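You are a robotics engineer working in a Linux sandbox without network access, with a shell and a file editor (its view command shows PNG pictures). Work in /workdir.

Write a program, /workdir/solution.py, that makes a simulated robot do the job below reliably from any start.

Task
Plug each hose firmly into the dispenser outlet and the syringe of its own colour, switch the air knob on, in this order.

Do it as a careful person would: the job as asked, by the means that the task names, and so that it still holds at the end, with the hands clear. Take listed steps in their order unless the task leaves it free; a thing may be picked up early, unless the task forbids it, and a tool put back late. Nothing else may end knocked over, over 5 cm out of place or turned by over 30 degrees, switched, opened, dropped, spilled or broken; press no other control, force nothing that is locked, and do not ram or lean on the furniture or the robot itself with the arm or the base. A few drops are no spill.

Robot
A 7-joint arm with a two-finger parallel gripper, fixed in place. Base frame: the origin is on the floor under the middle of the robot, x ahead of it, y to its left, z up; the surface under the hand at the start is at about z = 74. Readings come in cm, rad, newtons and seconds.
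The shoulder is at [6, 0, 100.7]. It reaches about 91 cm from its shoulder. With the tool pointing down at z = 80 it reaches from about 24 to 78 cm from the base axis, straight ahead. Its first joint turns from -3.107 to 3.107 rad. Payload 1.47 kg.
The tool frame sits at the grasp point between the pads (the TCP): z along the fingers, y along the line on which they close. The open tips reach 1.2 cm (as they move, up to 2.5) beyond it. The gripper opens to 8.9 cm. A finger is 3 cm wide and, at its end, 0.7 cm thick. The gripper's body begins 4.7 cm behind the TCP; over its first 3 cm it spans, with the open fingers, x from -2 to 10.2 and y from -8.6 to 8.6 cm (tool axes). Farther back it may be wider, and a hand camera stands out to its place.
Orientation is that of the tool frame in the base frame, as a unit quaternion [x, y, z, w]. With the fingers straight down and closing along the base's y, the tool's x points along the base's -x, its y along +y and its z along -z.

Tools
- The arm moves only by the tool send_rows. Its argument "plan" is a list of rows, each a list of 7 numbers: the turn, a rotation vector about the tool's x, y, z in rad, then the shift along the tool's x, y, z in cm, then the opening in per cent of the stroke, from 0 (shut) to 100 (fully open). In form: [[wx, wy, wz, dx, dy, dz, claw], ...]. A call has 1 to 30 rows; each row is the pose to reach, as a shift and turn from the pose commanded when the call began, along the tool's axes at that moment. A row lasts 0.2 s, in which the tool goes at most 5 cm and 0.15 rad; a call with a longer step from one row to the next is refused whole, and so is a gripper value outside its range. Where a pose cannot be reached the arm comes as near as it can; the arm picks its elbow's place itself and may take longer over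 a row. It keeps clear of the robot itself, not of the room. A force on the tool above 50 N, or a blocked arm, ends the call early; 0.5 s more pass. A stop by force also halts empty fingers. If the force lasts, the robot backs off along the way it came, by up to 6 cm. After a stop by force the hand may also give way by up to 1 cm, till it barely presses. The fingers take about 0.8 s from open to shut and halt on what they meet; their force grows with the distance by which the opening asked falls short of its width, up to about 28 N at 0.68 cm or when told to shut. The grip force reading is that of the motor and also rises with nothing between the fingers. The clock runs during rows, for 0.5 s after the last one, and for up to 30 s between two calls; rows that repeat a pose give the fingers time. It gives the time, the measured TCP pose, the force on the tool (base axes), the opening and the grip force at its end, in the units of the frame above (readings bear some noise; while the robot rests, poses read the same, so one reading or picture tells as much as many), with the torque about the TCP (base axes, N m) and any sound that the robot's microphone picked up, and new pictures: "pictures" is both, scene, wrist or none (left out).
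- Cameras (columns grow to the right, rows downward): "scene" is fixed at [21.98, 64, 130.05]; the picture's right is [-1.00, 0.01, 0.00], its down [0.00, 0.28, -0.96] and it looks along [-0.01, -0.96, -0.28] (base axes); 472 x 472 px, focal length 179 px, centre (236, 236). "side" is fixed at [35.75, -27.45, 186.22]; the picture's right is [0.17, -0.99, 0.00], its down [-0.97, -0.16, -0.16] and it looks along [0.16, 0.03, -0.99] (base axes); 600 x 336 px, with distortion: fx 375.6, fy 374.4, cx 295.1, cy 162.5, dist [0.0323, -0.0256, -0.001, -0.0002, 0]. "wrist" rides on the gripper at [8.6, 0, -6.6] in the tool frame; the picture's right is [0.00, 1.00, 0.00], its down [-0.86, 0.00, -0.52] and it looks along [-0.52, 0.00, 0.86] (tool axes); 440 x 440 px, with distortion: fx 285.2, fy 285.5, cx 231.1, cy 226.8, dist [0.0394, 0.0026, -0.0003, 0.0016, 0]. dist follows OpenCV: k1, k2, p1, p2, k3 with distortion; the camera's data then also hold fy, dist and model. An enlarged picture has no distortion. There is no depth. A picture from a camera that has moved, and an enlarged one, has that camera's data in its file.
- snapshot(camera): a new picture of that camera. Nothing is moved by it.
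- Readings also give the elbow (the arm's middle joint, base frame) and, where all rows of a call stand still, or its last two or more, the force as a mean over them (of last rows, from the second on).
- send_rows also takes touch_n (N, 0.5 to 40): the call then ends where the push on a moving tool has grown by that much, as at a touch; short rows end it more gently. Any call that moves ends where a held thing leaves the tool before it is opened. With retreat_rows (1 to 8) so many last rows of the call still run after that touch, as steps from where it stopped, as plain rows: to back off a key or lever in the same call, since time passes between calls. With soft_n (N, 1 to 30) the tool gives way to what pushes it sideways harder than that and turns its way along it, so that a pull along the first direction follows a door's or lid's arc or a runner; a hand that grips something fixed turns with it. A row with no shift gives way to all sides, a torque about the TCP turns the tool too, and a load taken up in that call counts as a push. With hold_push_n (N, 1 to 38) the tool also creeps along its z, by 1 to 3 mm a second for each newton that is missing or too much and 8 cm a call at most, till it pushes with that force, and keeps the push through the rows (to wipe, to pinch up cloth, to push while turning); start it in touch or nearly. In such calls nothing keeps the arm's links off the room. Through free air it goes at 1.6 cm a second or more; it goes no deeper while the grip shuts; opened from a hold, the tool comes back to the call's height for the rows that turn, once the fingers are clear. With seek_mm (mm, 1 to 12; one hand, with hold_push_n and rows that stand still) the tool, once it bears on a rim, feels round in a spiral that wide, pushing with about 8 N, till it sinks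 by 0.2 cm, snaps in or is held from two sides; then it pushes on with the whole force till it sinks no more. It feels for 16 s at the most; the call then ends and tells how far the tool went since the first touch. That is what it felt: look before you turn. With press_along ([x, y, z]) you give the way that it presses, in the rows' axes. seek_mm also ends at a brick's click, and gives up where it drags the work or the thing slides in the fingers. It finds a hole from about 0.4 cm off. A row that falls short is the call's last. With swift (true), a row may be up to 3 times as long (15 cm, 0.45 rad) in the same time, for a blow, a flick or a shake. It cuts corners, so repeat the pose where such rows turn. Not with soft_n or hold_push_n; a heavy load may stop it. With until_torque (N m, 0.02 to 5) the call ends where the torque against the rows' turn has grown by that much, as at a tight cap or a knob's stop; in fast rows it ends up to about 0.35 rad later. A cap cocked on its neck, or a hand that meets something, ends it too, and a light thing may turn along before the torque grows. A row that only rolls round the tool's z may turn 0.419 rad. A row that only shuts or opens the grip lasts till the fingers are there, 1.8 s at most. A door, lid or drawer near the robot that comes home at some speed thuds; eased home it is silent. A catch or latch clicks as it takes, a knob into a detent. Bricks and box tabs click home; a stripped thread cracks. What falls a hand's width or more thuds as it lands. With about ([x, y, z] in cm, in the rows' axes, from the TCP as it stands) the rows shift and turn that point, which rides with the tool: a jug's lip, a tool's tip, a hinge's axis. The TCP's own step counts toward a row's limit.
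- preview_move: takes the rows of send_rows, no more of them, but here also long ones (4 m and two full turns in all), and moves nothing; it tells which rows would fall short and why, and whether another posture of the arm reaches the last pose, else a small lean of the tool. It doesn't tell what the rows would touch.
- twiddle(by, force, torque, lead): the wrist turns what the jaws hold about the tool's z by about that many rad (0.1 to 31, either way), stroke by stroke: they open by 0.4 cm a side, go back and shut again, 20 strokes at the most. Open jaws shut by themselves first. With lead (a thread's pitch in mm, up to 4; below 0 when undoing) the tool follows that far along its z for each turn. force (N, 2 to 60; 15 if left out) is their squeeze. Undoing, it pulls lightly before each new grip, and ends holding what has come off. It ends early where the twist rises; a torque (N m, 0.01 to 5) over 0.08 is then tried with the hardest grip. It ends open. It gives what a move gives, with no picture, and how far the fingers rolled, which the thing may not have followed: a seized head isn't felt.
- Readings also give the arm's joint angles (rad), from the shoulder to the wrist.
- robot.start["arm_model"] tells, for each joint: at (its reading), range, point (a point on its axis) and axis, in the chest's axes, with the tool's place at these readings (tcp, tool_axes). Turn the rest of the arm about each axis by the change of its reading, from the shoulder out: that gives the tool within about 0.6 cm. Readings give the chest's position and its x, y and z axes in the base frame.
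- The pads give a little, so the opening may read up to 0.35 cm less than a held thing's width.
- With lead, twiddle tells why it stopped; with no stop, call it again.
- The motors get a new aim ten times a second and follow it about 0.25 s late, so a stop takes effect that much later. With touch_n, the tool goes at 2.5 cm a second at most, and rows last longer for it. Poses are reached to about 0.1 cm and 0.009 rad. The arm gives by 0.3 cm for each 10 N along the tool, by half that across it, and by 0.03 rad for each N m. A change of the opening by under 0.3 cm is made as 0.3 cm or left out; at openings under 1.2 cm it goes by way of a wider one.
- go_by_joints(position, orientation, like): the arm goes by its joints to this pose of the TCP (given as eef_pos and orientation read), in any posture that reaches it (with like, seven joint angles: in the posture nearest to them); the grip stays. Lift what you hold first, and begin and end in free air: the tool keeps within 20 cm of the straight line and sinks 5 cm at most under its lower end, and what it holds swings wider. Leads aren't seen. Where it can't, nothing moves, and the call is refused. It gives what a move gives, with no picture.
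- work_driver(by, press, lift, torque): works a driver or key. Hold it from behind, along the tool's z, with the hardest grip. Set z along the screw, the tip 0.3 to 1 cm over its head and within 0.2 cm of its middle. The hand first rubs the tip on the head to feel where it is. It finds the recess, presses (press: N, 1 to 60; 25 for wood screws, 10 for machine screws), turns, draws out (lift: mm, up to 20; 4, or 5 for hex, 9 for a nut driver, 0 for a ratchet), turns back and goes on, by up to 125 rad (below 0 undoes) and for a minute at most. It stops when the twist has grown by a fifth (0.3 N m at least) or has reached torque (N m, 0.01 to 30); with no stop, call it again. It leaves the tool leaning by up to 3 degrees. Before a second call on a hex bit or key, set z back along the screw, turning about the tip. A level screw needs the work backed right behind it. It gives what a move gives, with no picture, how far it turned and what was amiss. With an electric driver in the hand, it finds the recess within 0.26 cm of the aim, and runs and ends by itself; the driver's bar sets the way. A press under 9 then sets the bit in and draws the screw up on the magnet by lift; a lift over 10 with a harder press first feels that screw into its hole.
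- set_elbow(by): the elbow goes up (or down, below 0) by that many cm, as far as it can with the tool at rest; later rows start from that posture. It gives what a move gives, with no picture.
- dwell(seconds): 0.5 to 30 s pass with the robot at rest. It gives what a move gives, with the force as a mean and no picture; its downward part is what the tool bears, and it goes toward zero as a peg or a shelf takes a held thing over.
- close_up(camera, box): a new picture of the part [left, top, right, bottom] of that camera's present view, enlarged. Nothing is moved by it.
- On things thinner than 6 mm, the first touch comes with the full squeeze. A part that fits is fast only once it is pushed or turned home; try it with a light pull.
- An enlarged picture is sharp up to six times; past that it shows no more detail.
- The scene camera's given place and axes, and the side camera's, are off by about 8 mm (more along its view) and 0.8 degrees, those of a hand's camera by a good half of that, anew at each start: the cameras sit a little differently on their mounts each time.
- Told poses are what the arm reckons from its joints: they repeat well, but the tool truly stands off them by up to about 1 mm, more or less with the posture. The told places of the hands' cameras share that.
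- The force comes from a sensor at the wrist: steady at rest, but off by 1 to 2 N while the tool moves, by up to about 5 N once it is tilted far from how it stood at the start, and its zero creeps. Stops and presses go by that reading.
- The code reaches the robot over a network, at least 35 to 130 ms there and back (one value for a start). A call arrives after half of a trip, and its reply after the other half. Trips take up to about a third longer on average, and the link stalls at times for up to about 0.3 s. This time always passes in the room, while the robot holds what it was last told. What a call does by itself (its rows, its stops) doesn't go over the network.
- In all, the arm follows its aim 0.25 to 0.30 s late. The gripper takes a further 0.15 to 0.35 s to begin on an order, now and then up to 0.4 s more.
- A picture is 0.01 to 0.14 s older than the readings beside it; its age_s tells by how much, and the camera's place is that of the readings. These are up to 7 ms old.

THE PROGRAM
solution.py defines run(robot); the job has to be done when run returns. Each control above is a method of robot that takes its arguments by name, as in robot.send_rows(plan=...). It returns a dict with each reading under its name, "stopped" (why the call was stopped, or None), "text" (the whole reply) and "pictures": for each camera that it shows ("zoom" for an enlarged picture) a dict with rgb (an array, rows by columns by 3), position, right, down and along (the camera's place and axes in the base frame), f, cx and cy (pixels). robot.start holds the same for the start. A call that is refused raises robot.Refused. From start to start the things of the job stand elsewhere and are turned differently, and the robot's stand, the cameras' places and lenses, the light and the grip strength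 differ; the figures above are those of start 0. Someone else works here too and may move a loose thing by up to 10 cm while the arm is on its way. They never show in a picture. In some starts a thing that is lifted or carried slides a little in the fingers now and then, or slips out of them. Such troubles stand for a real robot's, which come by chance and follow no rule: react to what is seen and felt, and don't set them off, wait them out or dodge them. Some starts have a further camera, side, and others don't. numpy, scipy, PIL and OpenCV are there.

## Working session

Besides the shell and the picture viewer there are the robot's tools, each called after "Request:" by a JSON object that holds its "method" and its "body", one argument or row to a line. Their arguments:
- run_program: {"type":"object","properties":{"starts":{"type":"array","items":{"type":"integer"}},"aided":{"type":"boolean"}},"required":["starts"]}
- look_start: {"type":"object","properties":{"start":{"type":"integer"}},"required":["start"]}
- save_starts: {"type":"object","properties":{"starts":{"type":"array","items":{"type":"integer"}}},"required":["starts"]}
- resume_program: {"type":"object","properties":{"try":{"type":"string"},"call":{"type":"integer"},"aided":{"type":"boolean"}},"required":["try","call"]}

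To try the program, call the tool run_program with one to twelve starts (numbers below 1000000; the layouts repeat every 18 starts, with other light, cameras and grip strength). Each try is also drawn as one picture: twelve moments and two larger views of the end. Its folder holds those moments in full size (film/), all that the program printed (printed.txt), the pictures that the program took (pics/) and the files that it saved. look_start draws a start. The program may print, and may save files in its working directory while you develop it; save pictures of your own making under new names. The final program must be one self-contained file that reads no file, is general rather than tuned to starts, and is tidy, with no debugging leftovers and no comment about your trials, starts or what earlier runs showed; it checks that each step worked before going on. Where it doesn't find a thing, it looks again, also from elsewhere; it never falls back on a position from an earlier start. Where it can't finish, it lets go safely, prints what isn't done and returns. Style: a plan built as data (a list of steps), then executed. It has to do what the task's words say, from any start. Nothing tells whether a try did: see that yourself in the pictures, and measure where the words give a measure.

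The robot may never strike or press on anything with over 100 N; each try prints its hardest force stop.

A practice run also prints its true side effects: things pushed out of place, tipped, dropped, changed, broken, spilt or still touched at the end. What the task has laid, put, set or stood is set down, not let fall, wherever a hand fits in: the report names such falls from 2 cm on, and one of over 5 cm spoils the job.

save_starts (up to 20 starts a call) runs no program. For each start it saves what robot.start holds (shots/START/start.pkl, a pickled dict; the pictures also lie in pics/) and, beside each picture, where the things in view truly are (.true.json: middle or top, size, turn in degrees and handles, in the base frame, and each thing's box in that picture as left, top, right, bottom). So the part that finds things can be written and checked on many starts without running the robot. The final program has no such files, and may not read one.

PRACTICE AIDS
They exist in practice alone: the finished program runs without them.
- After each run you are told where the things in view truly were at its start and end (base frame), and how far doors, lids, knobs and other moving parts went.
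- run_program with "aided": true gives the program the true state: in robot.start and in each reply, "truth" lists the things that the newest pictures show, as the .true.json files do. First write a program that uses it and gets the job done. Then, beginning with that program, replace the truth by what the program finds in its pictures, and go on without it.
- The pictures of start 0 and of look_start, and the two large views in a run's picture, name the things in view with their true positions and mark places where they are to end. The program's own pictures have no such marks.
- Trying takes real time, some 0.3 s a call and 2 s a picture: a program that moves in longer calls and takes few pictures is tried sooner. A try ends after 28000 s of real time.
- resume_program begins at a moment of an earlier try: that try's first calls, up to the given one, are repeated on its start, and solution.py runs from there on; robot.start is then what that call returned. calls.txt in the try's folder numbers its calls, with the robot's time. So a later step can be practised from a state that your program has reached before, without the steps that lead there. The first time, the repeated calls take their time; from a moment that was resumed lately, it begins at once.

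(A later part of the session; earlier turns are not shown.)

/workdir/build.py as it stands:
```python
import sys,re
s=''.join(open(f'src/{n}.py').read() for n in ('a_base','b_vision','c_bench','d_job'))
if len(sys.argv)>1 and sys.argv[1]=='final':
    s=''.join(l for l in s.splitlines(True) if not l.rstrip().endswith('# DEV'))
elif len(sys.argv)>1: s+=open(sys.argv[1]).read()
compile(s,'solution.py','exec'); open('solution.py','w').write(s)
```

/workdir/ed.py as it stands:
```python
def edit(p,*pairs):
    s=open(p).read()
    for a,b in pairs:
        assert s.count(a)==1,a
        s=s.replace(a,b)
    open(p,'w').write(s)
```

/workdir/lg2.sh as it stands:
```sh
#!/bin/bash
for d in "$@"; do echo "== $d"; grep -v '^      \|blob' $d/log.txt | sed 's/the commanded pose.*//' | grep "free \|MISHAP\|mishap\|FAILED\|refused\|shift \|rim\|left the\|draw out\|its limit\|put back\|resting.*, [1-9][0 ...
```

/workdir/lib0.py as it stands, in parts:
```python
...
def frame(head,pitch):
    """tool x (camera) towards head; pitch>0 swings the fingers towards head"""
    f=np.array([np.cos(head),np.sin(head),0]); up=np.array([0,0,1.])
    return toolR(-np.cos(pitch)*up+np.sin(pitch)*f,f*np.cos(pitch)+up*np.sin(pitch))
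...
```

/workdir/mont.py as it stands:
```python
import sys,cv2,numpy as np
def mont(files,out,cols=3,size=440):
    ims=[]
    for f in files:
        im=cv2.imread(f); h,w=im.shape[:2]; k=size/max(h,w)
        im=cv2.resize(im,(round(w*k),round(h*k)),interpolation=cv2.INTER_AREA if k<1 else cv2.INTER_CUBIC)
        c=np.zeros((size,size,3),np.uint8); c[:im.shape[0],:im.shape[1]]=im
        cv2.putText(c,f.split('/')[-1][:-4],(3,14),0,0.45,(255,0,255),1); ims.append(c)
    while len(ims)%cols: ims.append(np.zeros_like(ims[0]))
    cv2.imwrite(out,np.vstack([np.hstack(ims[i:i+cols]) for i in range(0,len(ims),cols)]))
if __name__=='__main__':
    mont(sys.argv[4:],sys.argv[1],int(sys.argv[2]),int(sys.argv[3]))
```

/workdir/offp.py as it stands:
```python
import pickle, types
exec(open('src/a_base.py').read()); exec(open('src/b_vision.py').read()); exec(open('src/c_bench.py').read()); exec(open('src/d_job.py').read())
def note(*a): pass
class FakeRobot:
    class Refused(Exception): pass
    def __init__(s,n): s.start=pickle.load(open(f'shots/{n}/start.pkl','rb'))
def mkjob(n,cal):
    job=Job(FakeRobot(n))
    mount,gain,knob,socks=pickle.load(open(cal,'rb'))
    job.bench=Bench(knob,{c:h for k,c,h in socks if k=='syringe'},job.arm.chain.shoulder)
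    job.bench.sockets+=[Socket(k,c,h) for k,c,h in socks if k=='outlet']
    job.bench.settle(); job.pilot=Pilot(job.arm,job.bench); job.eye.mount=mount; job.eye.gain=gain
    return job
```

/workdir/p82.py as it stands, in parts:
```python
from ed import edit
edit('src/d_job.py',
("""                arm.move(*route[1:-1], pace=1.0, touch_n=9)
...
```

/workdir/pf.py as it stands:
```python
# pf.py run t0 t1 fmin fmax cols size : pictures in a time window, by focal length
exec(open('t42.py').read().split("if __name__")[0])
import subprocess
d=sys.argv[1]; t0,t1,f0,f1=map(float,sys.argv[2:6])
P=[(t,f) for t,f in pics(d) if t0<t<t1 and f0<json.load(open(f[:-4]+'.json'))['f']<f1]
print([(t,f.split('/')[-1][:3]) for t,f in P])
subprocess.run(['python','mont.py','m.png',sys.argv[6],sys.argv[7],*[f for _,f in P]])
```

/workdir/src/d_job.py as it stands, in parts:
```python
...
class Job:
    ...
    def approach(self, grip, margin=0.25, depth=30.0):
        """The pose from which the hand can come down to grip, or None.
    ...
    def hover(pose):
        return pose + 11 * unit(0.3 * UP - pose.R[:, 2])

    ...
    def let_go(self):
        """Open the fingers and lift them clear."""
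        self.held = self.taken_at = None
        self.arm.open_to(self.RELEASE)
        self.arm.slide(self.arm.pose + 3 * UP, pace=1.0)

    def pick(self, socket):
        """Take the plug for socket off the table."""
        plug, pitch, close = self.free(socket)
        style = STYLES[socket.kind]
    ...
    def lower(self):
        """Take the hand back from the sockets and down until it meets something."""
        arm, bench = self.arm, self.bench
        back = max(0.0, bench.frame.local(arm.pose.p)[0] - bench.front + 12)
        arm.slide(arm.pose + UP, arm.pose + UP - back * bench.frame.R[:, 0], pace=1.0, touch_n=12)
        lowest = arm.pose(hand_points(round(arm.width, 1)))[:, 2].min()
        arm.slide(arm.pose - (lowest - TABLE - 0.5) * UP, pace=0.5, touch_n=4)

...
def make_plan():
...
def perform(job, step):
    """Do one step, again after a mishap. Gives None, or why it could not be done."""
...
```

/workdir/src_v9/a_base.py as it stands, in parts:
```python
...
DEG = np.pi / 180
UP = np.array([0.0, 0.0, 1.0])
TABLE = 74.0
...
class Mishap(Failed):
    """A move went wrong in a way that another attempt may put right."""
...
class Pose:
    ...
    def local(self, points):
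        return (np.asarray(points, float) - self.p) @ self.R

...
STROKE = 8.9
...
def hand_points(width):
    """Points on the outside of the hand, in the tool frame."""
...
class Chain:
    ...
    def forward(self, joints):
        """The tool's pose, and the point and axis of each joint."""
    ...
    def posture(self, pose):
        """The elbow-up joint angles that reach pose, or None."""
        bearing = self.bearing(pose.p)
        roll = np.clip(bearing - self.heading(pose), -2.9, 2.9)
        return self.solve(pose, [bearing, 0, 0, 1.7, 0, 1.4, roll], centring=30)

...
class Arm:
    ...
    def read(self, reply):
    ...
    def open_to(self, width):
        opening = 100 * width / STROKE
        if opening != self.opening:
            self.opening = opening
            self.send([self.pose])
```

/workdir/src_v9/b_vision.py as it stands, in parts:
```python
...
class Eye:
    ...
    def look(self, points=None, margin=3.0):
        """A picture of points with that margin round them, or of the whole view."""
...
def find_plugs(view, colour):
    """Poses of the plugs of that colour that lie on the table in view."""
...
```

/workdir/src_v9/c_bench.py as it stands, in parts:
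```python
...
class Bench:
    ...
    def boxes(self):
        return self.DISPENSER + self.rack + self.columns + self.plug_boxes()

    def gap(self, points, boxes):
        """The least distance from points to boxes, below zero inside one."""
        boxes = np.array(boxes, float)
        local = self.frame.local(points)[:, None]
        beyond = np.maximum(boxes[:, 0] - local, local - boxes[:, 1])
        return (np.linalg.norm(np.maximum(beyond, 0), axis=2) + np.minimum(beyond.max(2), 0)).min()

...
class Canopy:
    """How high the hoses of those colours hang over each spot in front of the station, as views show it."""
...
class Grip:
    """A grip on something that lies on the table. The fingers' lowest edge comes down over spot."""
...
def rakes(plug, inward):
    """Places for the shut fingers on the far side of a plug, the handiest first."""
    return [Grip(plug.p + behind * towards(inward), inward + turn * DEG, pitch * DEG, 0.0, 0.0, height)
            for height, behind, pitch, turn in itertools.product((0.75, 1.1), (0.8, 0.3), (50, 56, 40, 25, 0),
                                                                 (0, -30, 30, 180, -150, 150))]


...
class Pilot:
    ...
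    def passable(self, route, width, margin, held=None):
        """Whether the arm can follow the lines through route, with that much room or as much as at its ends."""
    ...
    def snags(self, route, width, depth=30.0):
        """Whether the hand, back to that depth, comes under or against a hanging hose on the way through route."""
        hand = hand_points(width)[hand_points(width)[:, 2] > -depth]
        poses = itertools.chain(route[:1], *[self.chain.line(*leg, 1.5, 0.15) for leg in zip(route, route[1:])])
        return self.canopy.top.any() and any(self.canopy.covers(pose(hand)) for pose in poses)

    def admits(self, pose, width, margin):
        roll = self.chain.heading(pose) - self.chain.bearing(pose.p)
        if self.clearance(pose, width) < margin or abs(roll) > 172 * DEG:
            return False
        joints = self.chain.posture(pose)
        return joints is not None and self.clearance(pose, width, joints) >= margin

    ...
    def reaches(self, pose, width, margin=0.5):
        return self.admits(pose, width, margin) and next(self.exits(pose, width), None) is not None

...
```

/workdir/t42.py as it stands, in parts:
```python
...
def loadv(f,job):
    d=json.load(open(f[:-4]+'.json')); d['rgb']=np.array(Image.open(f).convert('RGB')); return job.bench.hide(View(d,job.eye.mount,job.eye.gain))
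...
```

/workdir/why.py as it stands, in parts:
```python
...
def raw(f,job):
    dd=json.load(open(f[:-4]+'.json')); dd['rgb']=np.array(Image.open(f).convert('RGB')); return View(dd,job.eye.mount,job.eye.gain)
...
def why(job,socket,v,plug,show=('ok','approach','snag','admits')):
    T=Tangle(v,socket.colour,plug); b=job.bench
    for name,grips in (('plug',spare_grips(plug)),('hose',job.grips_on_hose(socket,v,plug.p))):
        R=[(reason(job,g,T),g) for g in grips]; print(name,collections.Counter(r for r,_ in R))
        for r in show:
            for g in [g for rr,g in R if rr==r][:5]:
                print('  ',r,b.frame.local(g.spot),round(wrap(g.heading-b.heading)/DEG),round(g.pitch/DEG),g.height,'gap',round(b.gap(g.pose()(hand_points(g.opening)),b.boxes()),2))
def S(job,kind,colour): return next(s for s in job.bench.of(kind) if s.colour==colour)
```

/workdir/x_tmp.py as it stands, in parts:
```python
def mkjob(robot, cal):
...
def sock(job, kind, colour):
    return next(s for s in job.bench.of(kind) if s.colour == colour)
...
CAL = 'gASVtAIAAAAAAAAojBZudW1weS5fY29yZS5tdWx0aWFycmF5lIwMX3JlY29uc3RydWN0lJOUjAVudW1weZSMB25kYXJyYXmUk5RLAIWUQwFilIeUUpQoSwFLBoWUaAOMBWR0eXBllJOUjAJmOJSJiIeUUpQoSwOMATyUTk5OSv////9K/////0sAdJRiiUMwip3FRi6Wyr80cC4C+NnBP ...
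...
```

```bash
cd /workdir && grep -v blob runs/056_start139/log.txt | cut -c1-150 | head -70; python pf.py runs/056_start139 0 2000 0 400 6 300
```

```text
633.4 free yellow syringe [ -9.65 -36.35  74.74] -107 True [(True, False), (True, False), (True, False)]
   resting 0.984 [(np.float64(0.984), 0)]
   shift rake [ -8.83 -36.37  74.75] 0 50 0.75
   ! 647.0 stopped in row 7: the force on the tool changed by as much as was asked; the commanded pose now lies on the row's line, as far along as the
   via hub
670.0 free yellow syringe [-12.79 -35.84  74.71] -115 True [(True, False), (True, False), (True, False)]
   resting 0.986 [(np.float64(0.986), 0)]
   shift [-13.07 -36.46  74.75] -101 0 1.732 0.1 [-11.16  -0.37   0.  ] 7
   down [ 0.   -0.03 -0.03] [-0.5 -0.2  0.7]
   width 1.72
   via hub
721.1 free yellow syringe [-23.77 -33.67  74.74] -125 True [(True, True), (True, True), (True, True)]
   resting 0.989 [(np.float64(0.989), 0)]
   relook [0.02 0.08 0.08] 0.9999782467619954 [] [53.93  4.71 74.83] -171.32253398649962
   resting 0.988 [(np.float64(0.988), 0)]
   down [ 0.01 -0.07 -0.  ] [-0.4  0.   0.9]
   width 1.68
   inspect [0.01 0.01 0.  ] [-0.    0.03 -0.01] 0.991 1.68 tip [ 0.01  0.01 -0.  ]
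   carry [array([-22.77, -32.38,  79.5 ]), array([-22.02, -33.28,  89.17]), array([-13.26, -34.19,  94.84]), array([ -7.26, -34.19,  94.84])]
   inspect [-0.    0.01  0.  ] [ 0.    0.01 -0.01] 0.992 1.68 tip [-0.    0.01 -0.  ]
      touch [-0.1   0.14  2.83] [ 0.03  0.01 -0.15]
      5 [ 0.83 -0.66  4.18] [ 0.02 -0.   -0.19] 1.68
      10 [ 1.41 -0.36  8.61] [ 0.04  0.01 -0.32] 1.68
      14 [-0.45 -0.33 13.54] [ 0.03  0.02 -0.39] 1.68
      18 [ 1.2  -0.46 15.96] [ 0.04  0.   -0.5 ] 1.68
      22 [-0.02  0.02 21.91] [ 0.03  0.   -0.56] 1.68
      25 [ 0.32 -0.3  24.1 ] [ 0.03  0.01 -0.59] 1.68
      28 [-0.24 -0.76 26.49] [-0.03 -0.01 -0.75] 1.68
      31 [ 0.91 -0.29 26.57] [-0.07 -0.02 -1.14] 1.68
      4 [ 0.66 -0.22  4.7 ] [-0.09 -0.03 -1.14] 1.68
      0 [-0.63  0.73 -1.54] [-0.09 -0.04 -1.14] 1.68
768.2 insert yellow syringe (0, 0) stiff
   ferrule 1.56
785.0 behind yellow syringe rim
   gap yellow syringe [ 1.42  0.06 -0.04] 0.0
   no view -150 -38 20
   ! 793.0 None ['heard: thud']
   gap yellow syringe [ 1.08  0.02 -0.03] 0.0
   via hub
813.5 free yellow syringe [ -6.97 -39.88  74.74] -165 False [(True, False), (True, False), (True, False)]
813.5 FAILED plug the third syringe the yellow hose cannot be reached
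   gap red syringe [0.08 0.04 0.08] 0.99
   gap yellow syringe [ 1.42  0.06 -0.04] 0.0
   no view -150 -38 20
   gap yellow syringe [ 1.1   0.03 -0.04] 0.0
   gap green syringe [0.09 0.02 0.01] 0.99
   gap red outlet [ 0.05 -0.04 -0.  ] 1.0
   gap yellow outlet [ 0.03 -0.01 -0.01] 1.0
   gap green outlet [-0.01  0.01 -0.01] 1.0
866.9 free yellow syringe [ -6.99 -39.89  74.74] -165 False [(True, False), (True, False), (True, False)]
866.9 FAILED check all plugs the yellow hose cannot be reached
871.9 FAILED switch the air on the air stays off, for no plug is home in the yellow syringe
[(623.6, '424'), (627.4, '426'), (630.3, '428'), (633.4, '431'), (659.3, '444'), (663.1, '446'), (665.9, '448'), (670.0, '451'), (710.6, '467'), (714.4, '469'), (717.3, '471'), (721.1, '474'), (802.8, '528'), (806.6, '530'), (809.5, '533'), (813.5, '536'), (856.3, '563'), (860.1, '565'), (862.9, '567'), (866.9, '570')]
```

```bash
cd /workdir && python pf.py runs/056_start139 730 816 0 4000 5 360; sed -n '/7[5-9][0-9]\.[0-9] s/p' runs/056_start139/calls.txt | cut -c1-60 | tr '\n' ';'; ls runs/056_start139/film
```

```text
[(739.5, '484'), (746.6, '486'), (789.8, '521'), (793.0, '523'), (795.6, '525'), (802.8, '528'), (806.6, '530'), (809.5, '533'), (813.5, '536')]
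437 750.6 s send_rows;438 751.8 s send_rows;439 753.0 s send_rows;440 754.2 s send_rows;441 755.5 s send_rows;442 756.7 s send_rows;443 757.9 s send_rows;444 759.1 s send_rows;445 760.3 s send_rows;446 761.5 s send_rows;447 762.8 s send_rows;448 764.0 s send_rows;449 765.2 s send_rows;450 767.0 s send_rows;451 768.2 s send_rows;452 769.5 s send_rows;453 771.1 s send_rows;454 772.6 s send_rows;455 773.9 s send_rows;456 775.3 s send_rows;457 776.5 s send_rows;458 777.7 s send_rows;459 778.9 s send_rows;460 780.1 s send_rows;461 781.4 s send_rows;462 782.6 s send_rows;463 783.8 s send_rows;464 785.0 s send_rows;465 786.2 s send_rows;466 788.6 s send_rows;467 789.8 s go_by_joints;468 789.8 s close_up;469 793.0 s go_by_joints;470 793.0 s close_up;471 795.5 s go_by_joints;472 795.6 s close_up;473 799.2 s go_by_joints;00_619s.png
01_651s.png
02_651s.png
03_689s.png
04_727s.png
05_727s.png
06_767s.png
07_767s.png
08_809s.png
09_853s.png
10_853s.png
11_875s.png
```

View /workdir/m.png

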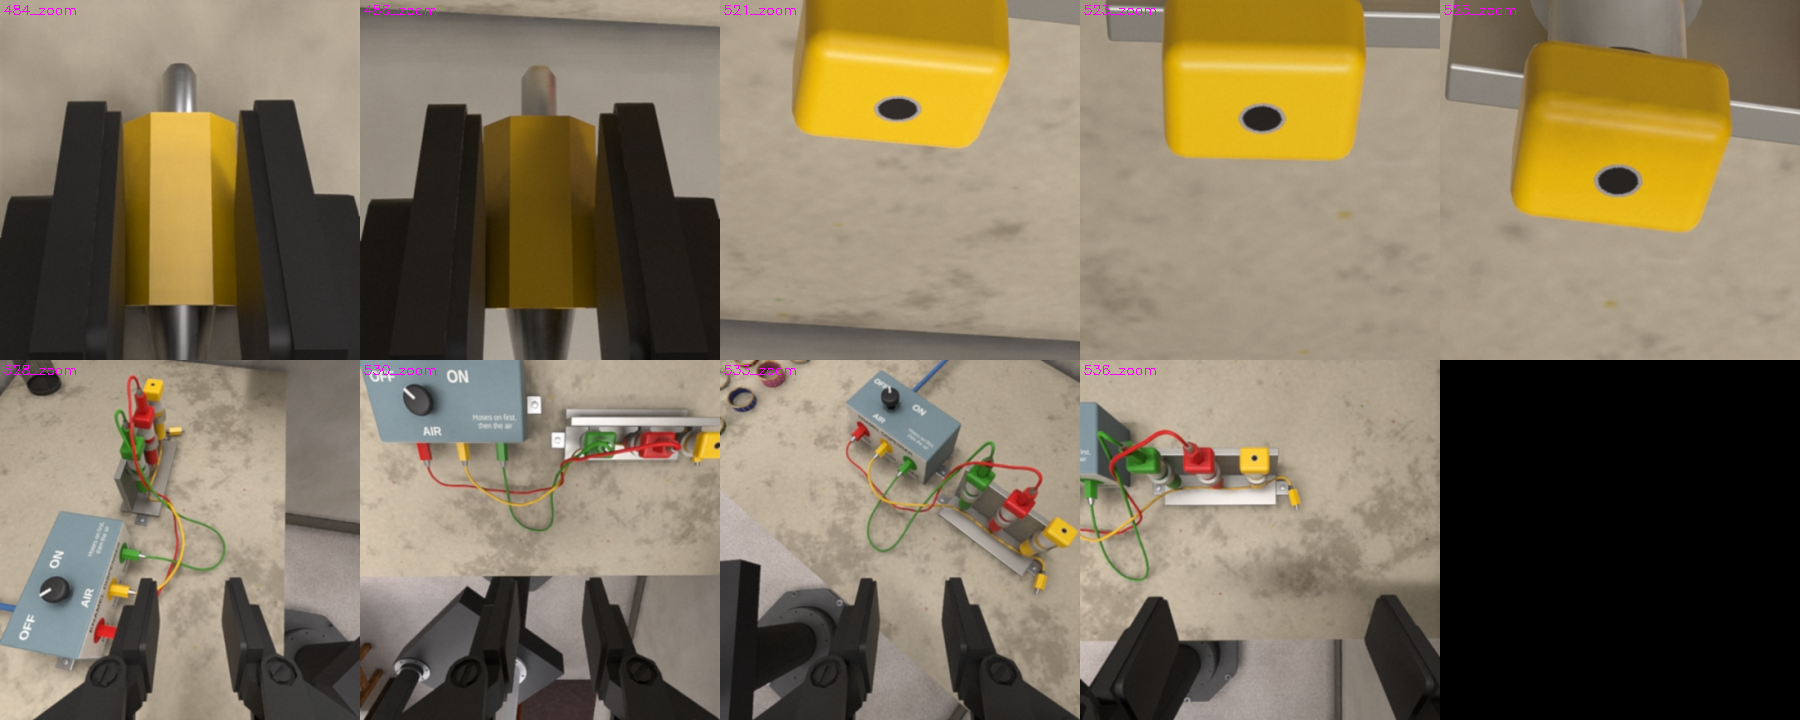

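```bash
cd /workdir && python build.py && sed -n 1,40p t42.py | cut -c1-220; cat t66.py | head -30; ls runs/056_start139/*.png
```

```text
import json,sys,glob,re
from PIL import Image
exec(open('offp.py').read())
np.set_printoptions(precision=1,suppress=True,linewidth=200)
def loadv(f,job):
    d=json.load(open(f[:-4]+'.json')); d['rgb']=np.array(Image.open(f).convert('RGB')); return job.bench.hide(View(d,job.eye.mount,job.eye.gain))
def pics(d):
    calls=[l.split() for l in open(d+'/calls.txt') if re.match(r'\d+ ',l)]
    ts=[float(c[1]) for c in calls if c[3]=='close_up']; fs=sorted(glob.glob(d+'/pics/*zoom.png'),key=lambda f:int(f.split('/')[-1].split('_')[0]))
    return list(zip(ts[-len(fs):],fs))
if __name__=='__main__':
  for d in sorted(glob.glob('runs/03[3456]_*')+glob.glob('runs/042_*')):
    n=int(d.split('start')[1])%18; job=mkjob(n,d+'/cal.pkl'); P=pics(d); t=None; k=0
    for l in open(d+'/log.txt'):
        m=re.match(r'([\d.]+) free',l)
        if m: t=float(m[1]); k=0
        m=re.match(r'\s+crossings (\w+) (\w+) \[(.*?)\] \[.*?\] (.*)',l)
        if m:
            k+=1; i=min(range(len(P)),key=lambda i:abs(P[i][0]-t-0.05))
            while json.load(open(P[i][1][:-4]+'.json'))['f']>300: i-=1
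            while json.load(open(P[i+1][1][:-4]+'.json'))['f']<300: i+=1
            v=loadv(P[i+k][1],job); p=job.bench.frame(np.array(m[3].split(),float))
            new=[np.array([np.linalg.norm(c-p) for c in find_crossings(v,*pair)]) for pair in ((m[2],m[1]),(m[1],m[2]))]
            print(d[5:],t,P[i+k][1].split('/')[-1],m[1],m[2],m[4],'->',*new)
exec(open('why.py').read())
d='runs/048_start139'; job=mkjob(13,d+'/cal.pkl'); b=job.bench
for s in b.sockets: s.state='home'
S(job,'syringe','yellow').state='empty'
job.pilot.canopy=Canopy(b,[raw(f'{d}/pics/{n}_zoom.png',job) for n in (411,413,415)],['green','red'])
v=loadv(f'{d}/pics/418_zoom.png',job); plug=find_plugs(v,'yellow')[0]
for head in range(-180,180,15):
    out=[]
    for pitch in (-15,0,12,25,40,50,56):
        grip = Grip(plug.p + 0.8 * b.frame.R[:, 0], b.heading + head * DEG, pitch * DEG, 0.0, 0.0, 0.75); pose=grip.pose()
        g=b.gap(pose(hand_points(0.0)), b.boxes())
        out.append(f"{g:5.1f}{' ' if g<0.25 else 'a' if not job.pilot.admits(pose,0.,0.25) else 'x' if job.approach(grip) is None else '*'}")
    print(f'{head:5d}',*out)
runs/056_start139/canopy_0630.png
runs/056_start139/canopy_0665.png
runs/056_start139/canopy_0717.png
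runs/056_start139/canopy_0809.png
runs/056_start139/canopy_0862.png
runs/056_start139/film.png
```

```bash
cd /workdir && cat > t70.py <<'EOF'
exec(open('why.py').read())
d='runs/056_start139'; job=mkjob(13,'runs/048_start139/cal.pkl'); b=job.bench
for s in b.sockets: s.state='home'
s=S(job,'syringe','yellow'); s.state='empty'
job.pilot.canopy=Canopy(b,[raw(f'{d}/pics/{n}_zoom.png',job) for n in (528,530,533)],['green','red'])
v=loadv(f'{d}/pics/536_zoom.png',job); plug=find_plugs(v,'yellow')[0]
print(b.frame.local(plug.p), b.rack, b.columns)
why(job,s,v,plug)
C=collections.Counter()
for g in rakes(plug,b.heading):
    pose=g.pose(); gp=b.gap(pose(hand_points(0.0)), b.boxes())
    C['gap' if gp<0.25 else 'snag' if job.pilot.snags([pose],0.0) else 'admit' if not job.pilot.admits(pose,0.,0.25) else 'appr' if job.approach(g) is None else 'ok']+=1
print(C)
for head in range(-180,180,15):
    out=[]
    for pitch in (-25,-15,0,12,25,40,50,56):
        grip = Grip(plug.p, b.heading + head * DEG, pitch * DEG); pose=grip.pose(); w=2.7
        g=b.gap(pose(hand_points(w)), b.boxes())
        out.append(f"{g:5.1f}{' ' if g<0.25 else 'a' if not job.pilot.admits(pose,w,0.25) else 's' if job.pilot.snags([pose],w) else 'x' if job.approach(grip) is None else '*'}")
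    print(f'{head:5d}',*out)
EOF
python t70.py
```

```text
[ -7.  -39.9  74.7] [(array([ -8.8, -36.6,   0. ]), array([ -2. , -17.3,  74.5])), (array([ -6.2, -38.8,   0. ]), array([ -3.6, -15.2,  74.7])), (array([ -3.7, -36.6,   0. ]), array([ -2.5, -17.3,  83.6]))] [(array([ -6.6, -29. ,   0. ]), array([ -3.8, -25.6,  88.6])), (array([ -6.6, -35.5,   0. ]), array([ -3.8, -32.1,  88.6])), (array([ -6.6, -22.5,   0. ]), array([ -3.8, -19.1,  88.6]))]
plug Counter({'gap': 170, 'admits': 26, 'approach': 4})
   approach [ -7.  -39.9  74.7] 0 56 0.1 gap 0.31
   approach [ -7.6 -40.1  74.7] 0 56 0.1 gap 0.7
   approach [ -8.2 -40.2  74.7] 0 56 0.1 gap 1.07
   approach [ -8.2 -40.2  74.7] -165 -15 0.51 gap 0.39
   admits [ -7.  -39.9  74.7] 15 40 0.1 gap 0.36
   admits [ -7.  -39.9  74.7] 15 52 0.1 gap 0.54
   admits [ -7.  -39.9  74.7] 15 56 0.1 gap 0.61
   admits [ -7.6 -40.1  74.7] 15 25 0.1 gap 0.26
   admits [ -7.6 -40.1  74.7] 15 40 0.1 gap 0.76
hose Counter()
Counter({'gap': 86, 'admit': 30, 'appr': 4})
 -180  -0.8   -1.3   -1.3   -1.4   -1.3   -1.2   -1.1   -1.1 
 -165   0.1   -0.7   -0.8   -1.4   -1.4   -1.4   -1.4   -1.3 
 -150   0.3a  -0.4   -0.8   -1.1   -1.2   -1.4   -1.4   -1.4 
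 -135   0.5a  -1.0   -1.2   -1.2   -0.8   -1.3   -1.4   -1.3 
 -120   0.3a  -0.6   -1.1   -1.4   -1.0   -1.4   -1.2   -1.3 
 -105   0.3a  -0.3   -1.4   -1.2   -1.0   -1.4   -1.3   -1.4 
  -90   0.2   -0.5   -1.2   -1.2   -0.9   -1.2   -1.2   -1.2 
  -75  -0.2   -1.1   -1.2   -1.2   -0.8   -1.2   -1.2   -1.2 
  -60  -0.3   -0.6   -0.8   -0.9   -1.4   -1.4   -1.4   -1.4 
  -45  -0.6   -1.1   -1.0   -1.4   -1.4   -1.4   -1.3   -1.3 
  -30  -0.9   -1.4   -1.1   -1.4   -1.2   -1.3   -1.1   -0.6 
  -15  -1.3   -1.3   -1.3   -1.3   -1.3   -0.7    0.1    0.2 
    0  -1.3   -1.3   -1.3   -1.4   -0.8    0.1    0.2    0.3x
   15  -1.4   -1.3   -0.8   -1.2    0.1    0.4a   0.5a   0.6a
   30  -1.2   -0.8   -0.8   -0.4   -0.0    0.1    0.9a   1.0a
   45  -0.8   -1.0   -0.6   -0.8   -0.9   -0.1    1.2a   1.3a
   60  -0.9   -1.3   -0.9   -0.9   -0.8   -0.1    1.1a   1.3a
   75  -1.1   -1.2   -1.1   -0.9   -0.8   -0.1    0.8a   0.9a
   90  -0.9   -0.9   -0.9   -0.8   -0.8   -0.1    0.5a   0.6a
  105  -0.8   -1.0   -0.6   -0.5   -0.6   -0.2    0.2    0.2 
  120  -1.4   -0.9   -0.8   -0.6   -0.3    0.0    0.0    0.0 
  135  -1.4   -1.3   -1.0   -1.3   -0.6   -0.4   -0.4   -0.4 
  150  -1.2   -1.2   -1.1   -1.4   -0.9   -0.5   -0.5   -0.3 
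  165  -1.3   -1.3   -1.3   -1.3   -1.3   -0.8   -0.5   -0.5 
```

```bash
cd /workdir && cat > t71.py <<'EOF'
exec(open('t70.py').read().split("why(job")[0])
P=job.pilot; ch=job.arm.chain
def parts(pose,w):
    hand=pose(hand_points(w)); j=ch.posture(pose)
    out=[b.gap(hand,b.boxes()), b.gap(hand,b.SILL_AND_WALL)-1.5, hand[hand_points(w)[:,2]<-4.5][:,2].min()-TABLE-1.4]
    if j is not None:
        elbow,wrist=ch.forward(j)[1][[3,5]]; links=np.vstack([np.linspace(elbow,wrist,8),np.linspace(wrist,pose([0,0,-25]),3)])
        out.append(b.gap(links,b.SILL_AND_WALL)-7)
    return np.array(out), j is not None
for ahead,head,pitch in ((0,0,56),(0.7,0,56),(1.25,0,56),(0,15,40),(0,15,56),(0.7,15,25),(1.25,0,40),(1.25,0,25),(0,-135,-25)):
    g=Grip(plug.p+ahead*plug.R[:,0],b.heading+head*DEG,pitch*DEG); pose=g.pose()
    print(ahead,head,pitch,parts(pose,2.7),'+3',parts(pose+3*UP,2.7))
    for h in (job.hover(pose), pose + b.frame.R @ [-4, 0, 10], pose + b.frame.R @ [-8, 0, 9], pose + b.frame.R @ [-9, 6, 5]):
        print('     ',parts(h,2.7),P.snags([pose,pose+3*UP,h],2.7),P.passable([pose,pose+3*UP,h],2.7,0.25),P.reaches(h,2.7))
EOF
python t71.py
```

```text
[ -7.  -39.9  74.7] [(array([ -8.8, -36.6,   0. ]), array([ -2. , -17.3,  74.5])), (array([ -6.2, -38.8,   0. ]), array([ -3.6, -15.2,  74.7])), (array([ -3.7, -36.6,   0. ]), array([ -2.5, -17.3,  83.6]))] [(array([ -6.6, -29. ,   0. ]), array([ -3.8, -25.6,  88.6])), (array([ -6.6, -35.5,   0. ]), array([ -3.8, -32.1,  88.6])), (array([ -6.6, -22.5,   0. ]), array([ -3.8, -19.1,  88.6]))]
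0 0 56 (array([0.3, 1. , 0.9, 2.5]), True) +3 (array([ 1.4, -0.1,  3.9,  0.4]), True)
      (array([ 6.7, -0.1,  8.8, -1.4]), True) False False False
      (array([ 3.5, -1.1, 10.9, -1.4]), True) False False False
      (array([ 7.1, -0.2,  9.9, -1.4]), True) False False False
      (array([7.7, 5.9, 5.9, 4.9]), True) False False True
0.7 0 56 (array([0.7, 0.9, 0.9, 2.4]), True) +3 (array([ 1.7, -0.3,  3.9,  0.2]), True)
      (array([ 7.4, -0.3,  8.8, -1.6]), True) False False False
      (array([ 4.1, -1.2, 10.9, -1.6]), True) False False False
      (array([ 7.7, -0.3,  9.9, -1.6]), True) False False False
      (array([8.4, 5.7, 5.9, 4.8]), True) False False True
1.25 0 56 (array([1.1, 0.8, 0.9, 2.2]), True) +3 (array([ 2.1, -0.4,  3.9,  0.1]), True)
      (array([ 8. , -0.4,  8.8, -1.7]), True) False False False
      (array([ 4.7, -1.3, 10.9, -1.7]), True) False False False
      (array([ 8.3, -0.4,  9.9, -1.7]), True) False False False
      (array([8.9, 5.6, 5.9, 4.6]), True) False False True
0 15 40 (array([ 0.4, -3.1,  3.8, -4.3]), True) +3 (array([ 1.2, -4.2,  6.8, -5.7]), True)
      (array([ 5.3, -4.1, 13.2, -5.4]), True) False False False
      (array([ 3.2, -4.1, 13.8, -4.5]), True) False False False
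      (array([ 6.9, -3.9, 12.8, -5.2]), True) False False False
      (array([6. , 0.3, 8.8, 0.3]), True) False False False
0 15 56 (array([ 0.6,  0.6,  0.9, -0.6]), True) +3 (array([ 1.6, -2.4,  3.9, -2.8]), True)
      (array([ 7.7, -4.2,  8.8, -7.1]), True) False False False
      (array([ 3.8, -4.2, 10.9, -7.1]), True) False False False
      (array([ 7.5, -4.1,  9.9, -7.1]), True) False False False
      (array([ 7.2, -0.3,  5.9, -0.4]), True) False False False
0.7 15 25 (array([ 0.3, -2.6,  4.9, -2.6]), True) +3 (array([ 0.8, -2. ,  7.9, -2.6]), True)
      (array([ 3.7, -2.1, 15.3, -0.7]), True) False False False
      (array([ 3.4, -2.5, 14.9, -0.7]), True) False False False
      (array([ 7.1, -3.2, 13.9, -1.6]), True) False False False
      (array([3.2, 2.1, 9.9, 1.8]), True) False False True
1.25 0 40 (array([ 0.8, -0.4,  3.8, -1.2]), True) +3 (array([ 1.6, -0.4,  6.8, -1.7]), True)
      (array([ 5.6, -1.5, 13.2, -1.5]), True) False False False
      (array([ 4.2, -1.5, 13.8, -1.3]), True) False False False
      (array([ 7.7, -1.5, 12.8, -1.6]), True) False False False
      (array([7.1, 5. , 8.8, 4.3]), True) False False True
1.25 0 25 (array([ 0.3, -0.4,  4.9, -1.1]), True) +3 (array([ 0.4, -0.4,  7.9, -1.1]), True)
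      (array([ 3.5, -1.5, 15.3,  1. ]), True) False False False
      (array([ 3.8, -1.5, 14.9,  0.8]), True) False False False
      (array([ 7.3, -1.5, 13.9,  0.1]), True) False False False
      (array([3.7, 4.8, 9.9, 4.3]), True) False False True
0 -135 -25 (array([ 0.5, -1.6,  1.5, -2. ]), True) +3 (array([ 0.9, -1.1,  4.5, -2. ]), True)
      (array([ 4.3, -1.4, 11.9, -0.4]), True) False False False
      (array([ 3.7, -1.8, 11.5, -0.9]), True) False False False
      (array([ 6.3, -3.5, 10.5, -2.3]), True) False False False
      (array([ 4.9, -2.6,  6.5, -2.6]), True) False False False
```

```bash
cd /workdir && grep -c thud runs/0{36,42,43,45,48,54,55}_*/log.txt | grep -v ':0'; grep -h '^[0-9.]* behind' runs/0{36,42,43,45,48,54,55}_*/log.txt | awk '{print $4,$5}' | sort | uniq -c; grep -h '   ferrule' runs/0{36,42,43,45,48,54,55}_*/log.txt | awk '{printf "%.1f\n",$2}' | sort | uniq -c; for f in $(grep -l thud runs/0{36,42,43,45,48,54,55}_*/log.txt); do echo $f; grep -v 'blob\|^      ' $f | grep -B5 -A2 thud | cut -c1-120; done
```

```text
     54 outlet home
     11 outlet stiff
     75 syringe home
      2 0.0
      4 0.3
      1 0.4
     13 0.6
     69 0.7
     56 0.8
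      2 0.9
```

```bash
cd /workdir && cat > p83.py <<'EOF'
from ed import edit
edit('src/d_job.py',
("""        arm.open_to(self.RELEASE)
        if outcome == 'home':
            socket.state, socket.snapped = 'home', True
        elif outcome == 'stiff':
            socket.presses += 1
""","""        if outcome == 'rim':
            self.lower()
            raise Mishap('the plug has come out of its hole')
        arm.open_to(self.RELEASE)
        if outcome == 'home':
            socket.state, socket.snapped = 'home', True
        else:
            socket.presses += 1
"""))
EOF
python p83.py; cat > e1.py <<'EOF'
def run(robot):
    job = mkjob(robot, CAL); b = job.bench; arm = job.arm; arm.opening = 100 * job.RELEASE / STROKE
    for s in b.sockets: s.state = 'home'; s.snapped = True
    s = sock(job, 'syringe', 'yellow'); s.state = 'started'; s.snapped = False; s.gap = 0.6
    print(arm.width, b.frame.local(arm.pose.p))
    job.eye.look(s.hole + 2 * UP, margin=5)
    old = arm.open_to
    def spy(w):
        old(w)
        if arm.clock < 800: job.eye.look(s.hole + 2 * UP, margin=5)
    arm.open_to = spy
    for step in make_plan()[10:]:
        print(step.aim, perform(job, step), arm.clock)
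EOF
python mkx.py runs/048_start139/cal.pkl e1.py
```

```text
(no output)
```

Request:
{"method": "resume_program", "body": {
  "try": "056_start139",
  "call": 452
}}

```text
start 139: the program ran to its end; ended at 1855 s after 495 calls; force stops 0; side effects: none; picture: runs/057_start139/film.png
truly, at the start (base frame, cm): yellow hose middle [49.8, 14.4, 74.4]; yellow hose plug middle [29.0, 26.5, 74.7], turned 59.0 degrees; yellow hose plug middle [70.5, 2.0, 74.7], turned -125.0 degrees; green hose middle [38.1, 29.6, 74.5]; green hose plug middle [24.8, 49.5, 74.7], turned 35.0 degrees; green hose plug middle [52.0, 9.8, 74.7], turned -149.0 degrees; red hose middle [46.3, 20.5, 74.3]; red hose plug middle [31.8, 39.9, 74.7], turned 37.0 degrees; red hose plug middle [60.6, 1.0, 74.7], turned -144.0 degrees; air knob middle [46.5, 44.9, 84.2], turned to 0.0 degrees (shut 0.0, open 90.0)
truly, at the end (base frame, cm): yellow hose middle [54.2, 25.8, 84.3]; yellow hose plug middle [44.0, 39.0, 78.5], turned -44.0 degrees; yellow hose plug middle [67.2, 17.7, 89.7], turned 113.0 degrees; green hose middle [47.9, 26.3, 81.1]; green hose plug middle [48.1, 34.9, 78.5], turned -43.0 degrees; green hose plug middle [58.0, 26.9, 89.7], turned 86.0 degrees; red hose middle [49.4, 29.3, 83.5]; red hose plug middle [39.9, 43.1, 78.5], turned -44.0 degrees; red hose plug middle [62.6, 22.3, 89.7], turned 57.0 degrees; air knob middle [46.5, 44.9, 84.2], turned to 90.0 degrees (shut 0.0, open 90.0)
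truly, parts that move: air knob turns from 0 (shut) to 90 (open) degrees: 0 at the start, 0 to 90 on the way, 90 at the end
3.16 [ -7.28 -34.34  91.39]
plug the third syringe the yellow plug could not be laid free 1640.0
check all plugs None 1818.8
switch the air on None 1851.5
take the hand clear None 1854.7
```

```bash
cd /workdir; python build.py; grep -v 'blob\|^      ' runs/057_start139/log.txt | sed 's/np.True_/T/g; s/np.False_/F/g; s/np.float64//g; s/; the commanded.*//' | cut -c1-140 | head -110; python pf.py runs/057_start139 0 812 0 4000 5 360
```

```text
   ferrule 0.36
   ferrule 0.32
   ! 786.0 None ['heard: thud']
   gap yellow syringe [ 1.41  0.06 -0.04] 0.0
   no view -150 -38 20
   gap yellow syringe [ 1.08  0.02 -0.04] 0.0
   via hub
809.4 free yellow syringe [-13.68 -36.87  74.72] 149 True [(True, False), (True, False), (True, False)]
   resting 0.992 [((0.992), 0)]
   shift [-13.7  -36.84  74.75] -32 0 1.732 0.1 [-10.53   0.01   0.  ] 7
   down [ 0.01  0.03 -0.02] [-0.9 -0.1  0.3]
   width 1.68
864.8 free yellow syringe [-21.53 -34.45  74.73] 141 True [(True, False), (True, False), (True, False)]
   resting 0.995 [((0.995), 0)]
   shift [-21.5  -34.44  74.75] -38 0 1.732 0.1 [-2.72 -2.39  0.  ] 7
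   down [-0.06  0.04  0.02] [-0.5 -0.5  0.4]
   width 1.68
914.1 free yellow syringe [-21.99 -34.89  74.73] 146 True [(True, False), (True, False), (True, False)]
   resting 0.994 [((0.994), 0)]
   shift [-21.97 -34.89  74.75] -33 0 1.732 0.1 [-2.25 -1.94  0.  ] 7
   down [ 0.03 -0.02 -0.03] [-0.5 -0.4  0.2]
   width 1.68
964.0 free yellow syringe [-21.24 -34.16  74.73] 139 True [(True, False), (True, False), (True, False)]
   resting 0.994 [((0.994), 0)]
   shift [-21.22 -34.15  74.75] -41 0 1.732 0.1 [-3.   -2.68  0.  ] 7
   down [ 0.01 -0.01 -0.01] [ 0.  -0.5  0.3]
   width 1.68
1014.4 free yellow syringe [-21.41 -33.97  74.73] 138 True [(True, False), (True, False), (True, False)]
   resting 0.994 [((0.994), 0)]
   shift [-21.39 -33.96  74.75] -42 12 1.732 0.1 [-2.63 -1.98  0.  ] 7
   down [-0.05  0.02  0.04] [-0.1 -0.1  0. ]
   width 1.68
1064.0 free yellow syringe [-22.13 -34.79  74.73] 146 True [(True, False), (True, False), (True, False)]
   resting 0.995 [((0.995), 0)]
   shift [-22.11 -34.78  74.75] -34 12 1.732 0.1 [-3.53  1.86  0.  ] 7
   down [ 0.04 -0.03  0.  ] [ 0.  -0.8  0.1]
   width 1.68
1113.6 free yellow syringe [-24.51 -32.64  74.72] 139 True [(True, False), (True, False), (True, False)]
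   resting 0.994 [((0.994), 0)]
   shift [-24.49 -32.65  74.75] -41 0 1.732 0.1 [ 0.27 -4.18  0.  ] 7
   down [-0.01  0.    0.  ] [ 0.4 -0.4 -0.2]
   width 1.68
1160.2 free yellow syringe [-22.32 -34.97  74.73] 149 True [(True, False), (True, False), (True, False)]
   resting 0.993 [((0.993), 0)]
   shift [-22.29 -34.97  74.75] 149 0 1.732 0.1 [-1.94 -1.86  0.  ] 7
   via hub
   down [-0.    0.03  0.07] [-0.6 -0.9  0. ]
   width 1.68
1211.2 free yellow syringe [-22.18 -35.03  74.73] 149 True [(True, False), (True, False), (True, False)]
   resting 0.995 [((0.995), 0)]
   shift [-22.18 -35.01  74.75] 149 0 1.732 0.1 [-2.05 -1.82  0.  ] 7
   via hub
   down [-0.01  0.01  0.02] [ 0.1 -0.8  0. ]
   width 1.68
1262.5 free yellow syringe [-22.23 -35.01  74.73] 148 True [(True, False), (True, False), (True, False)]
   resting 0.996 [((0.996), 0)]
   shift [-22.22 -35.01  74.75] 149 12 1.732 0.1 [-2.03 -4.23  0.  ] 7
   down [-0.    0.04 -0.08] [ 0.2 -1.   0.2]
   width 1.68
1322.1 free yellow syringe [-21.15 -35.13  74.73] 147 True [(True, False), (True, False), (True, False)]
   resting 0.994 [((0.994), 0)]
   shift [-21.14 -35.12  74.75] -32 12 1.732 0.1 [-3.03  0.69  0.  ] 7
   down [0.02 0.07 0.01] [ 0.4 -0.2  0.4]
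   width 1.68
1372.7 free yellow syringe [-23.22 -34.09  74.73] 144 True [(True, False), (True, False), (True, False)]
   resting 0.993 [((0.993), 0)]
   shift [-23.23 -34.07  74.75] -35 0 1.732 0.1 [-1.   -2.76  0.  ] 7
   down [-0.01 -0.02 -0.05] [ 0.3 -0.7  0.2]
   width 1.68
1421.3 free yellow syringe [-22.26 -35.08  74.73] 150 True [(True, False), (True, False), (True, False)]
   resting 0.994 [((0.994), 0)]
   shift [-22.24 -35.09  74.75] 150 12 1.732 0.1 [-2.   -4.15  0.  ] 7
   down [ 0.02  0.   -0.04] [ 0.3 -0.7  0. ]
   width 1.68
1480.7 free yellow syringe [-21.65 -35.64  74.73] 151 True [(True, False), (True, False), (True, False)]
   resting 0.996 [((0.996), 0)]
   shift [-21.64 -35.65  74.75] 153 25 1.732 0.1 [-1.08 -4.47  0.  ] 7
   down [ 0.01 -0.01 -0.01] [ 0.  -0.3 -0.3]
   width 1.72
1552.7 free yellow syringe [-20.13 -36.8   74.74] 159 True [(True, False), (True, False), (True, False)]
   resting 0.993 [((0.993), 0)]
   shift [-20.12 -36.8   74.75] 159 0 1.732 0.1 [-7.1   1.47  0.  ] 7
   via hub
   down [ 0.01  0.04 -0.02] [ 0.1 -0.9  0.2]
   width 1.68
1607.7 free yellow syringe [-23.65 -31.47  74.72] 135 True [(True, False), (True, False), (True, False)]
   resting 0.993 [((0.993), 0)]
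   shift [-23.64 -31.45  74.75] -44 0 1.732 0.1 [-2.08 -5.37  0.  ] 7
   down [ 0.03 -0.03 -0.02] [ 0.  -0.2  0.3]
   width 1.68
1638.4 FAILED plug the third syringe the yellow plug could not be laid free
   gap red syringe [0.09 0.04 0.06] 0.99
   gap yellow syringe [ 1.42  0.06 -0.04] 0.0
   no view -150 -38 20
   gap yellow syringe [ 1.09  0.03 -0.04] 0.0
   gap green syringe [0.1  0.   0.01] 0.99
   gap red outlet [ 0.05 -0.04 -0.  ] 0.99
   gap yellow outlet [ 0.07 -0.02 -0.  ] 1.0
   gap green outlet [-0.04  0.01 -0.01] 1.0
1692.1 free yellow syringe [-23.76 -35.08  74.73] 159 True [(True, True), (True, True), (True, True)]
   resting 0.993 [((0.993), 0)]
   via hub
   relook [0.1  0.13 0.08] 0.9998844084658134 [] [55.04  3.74 74.83] -245.80581005250252
   resting 0.99 [((0.99), 0)]
   down [ 0.   -0.02  0.01] [0.6 0.6 0. ]
   width 1.68
   inspect [ 0.02 -0.04  0.  ] [-0.    0.02  0.02] 0.992 1.68 tip [ 0.02 -0.04 -0.  ]
   carry [array([-22.09, -35.66,  79.5 ]), array([-13.26, -34.19,  94.91]), array([ -7.26, -34.19,  94.91])]
   inspect [-0.02 -0.2   0.  ] [-0.    0.02 -0.01] 0.953 1.63 tip [-0.02 -0.2  -0.  ]
   inspect [-0.03 -0.1   0.12] [32.46 -0.04 -0.05] 0.966 1.63 tip [-0.03 -0.1   0.12]
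[(769.6, '508'), (775.5, '513'), (777.0, '515'), (781.0, '519'), (782.5, '521'), (786.0, '524'), (789.3, '526'), (791.9, '528'), (799.1, '531'), (802.9, '533'), (805.7, '535'), (809.5, '539'), (809.8, '540')]
```

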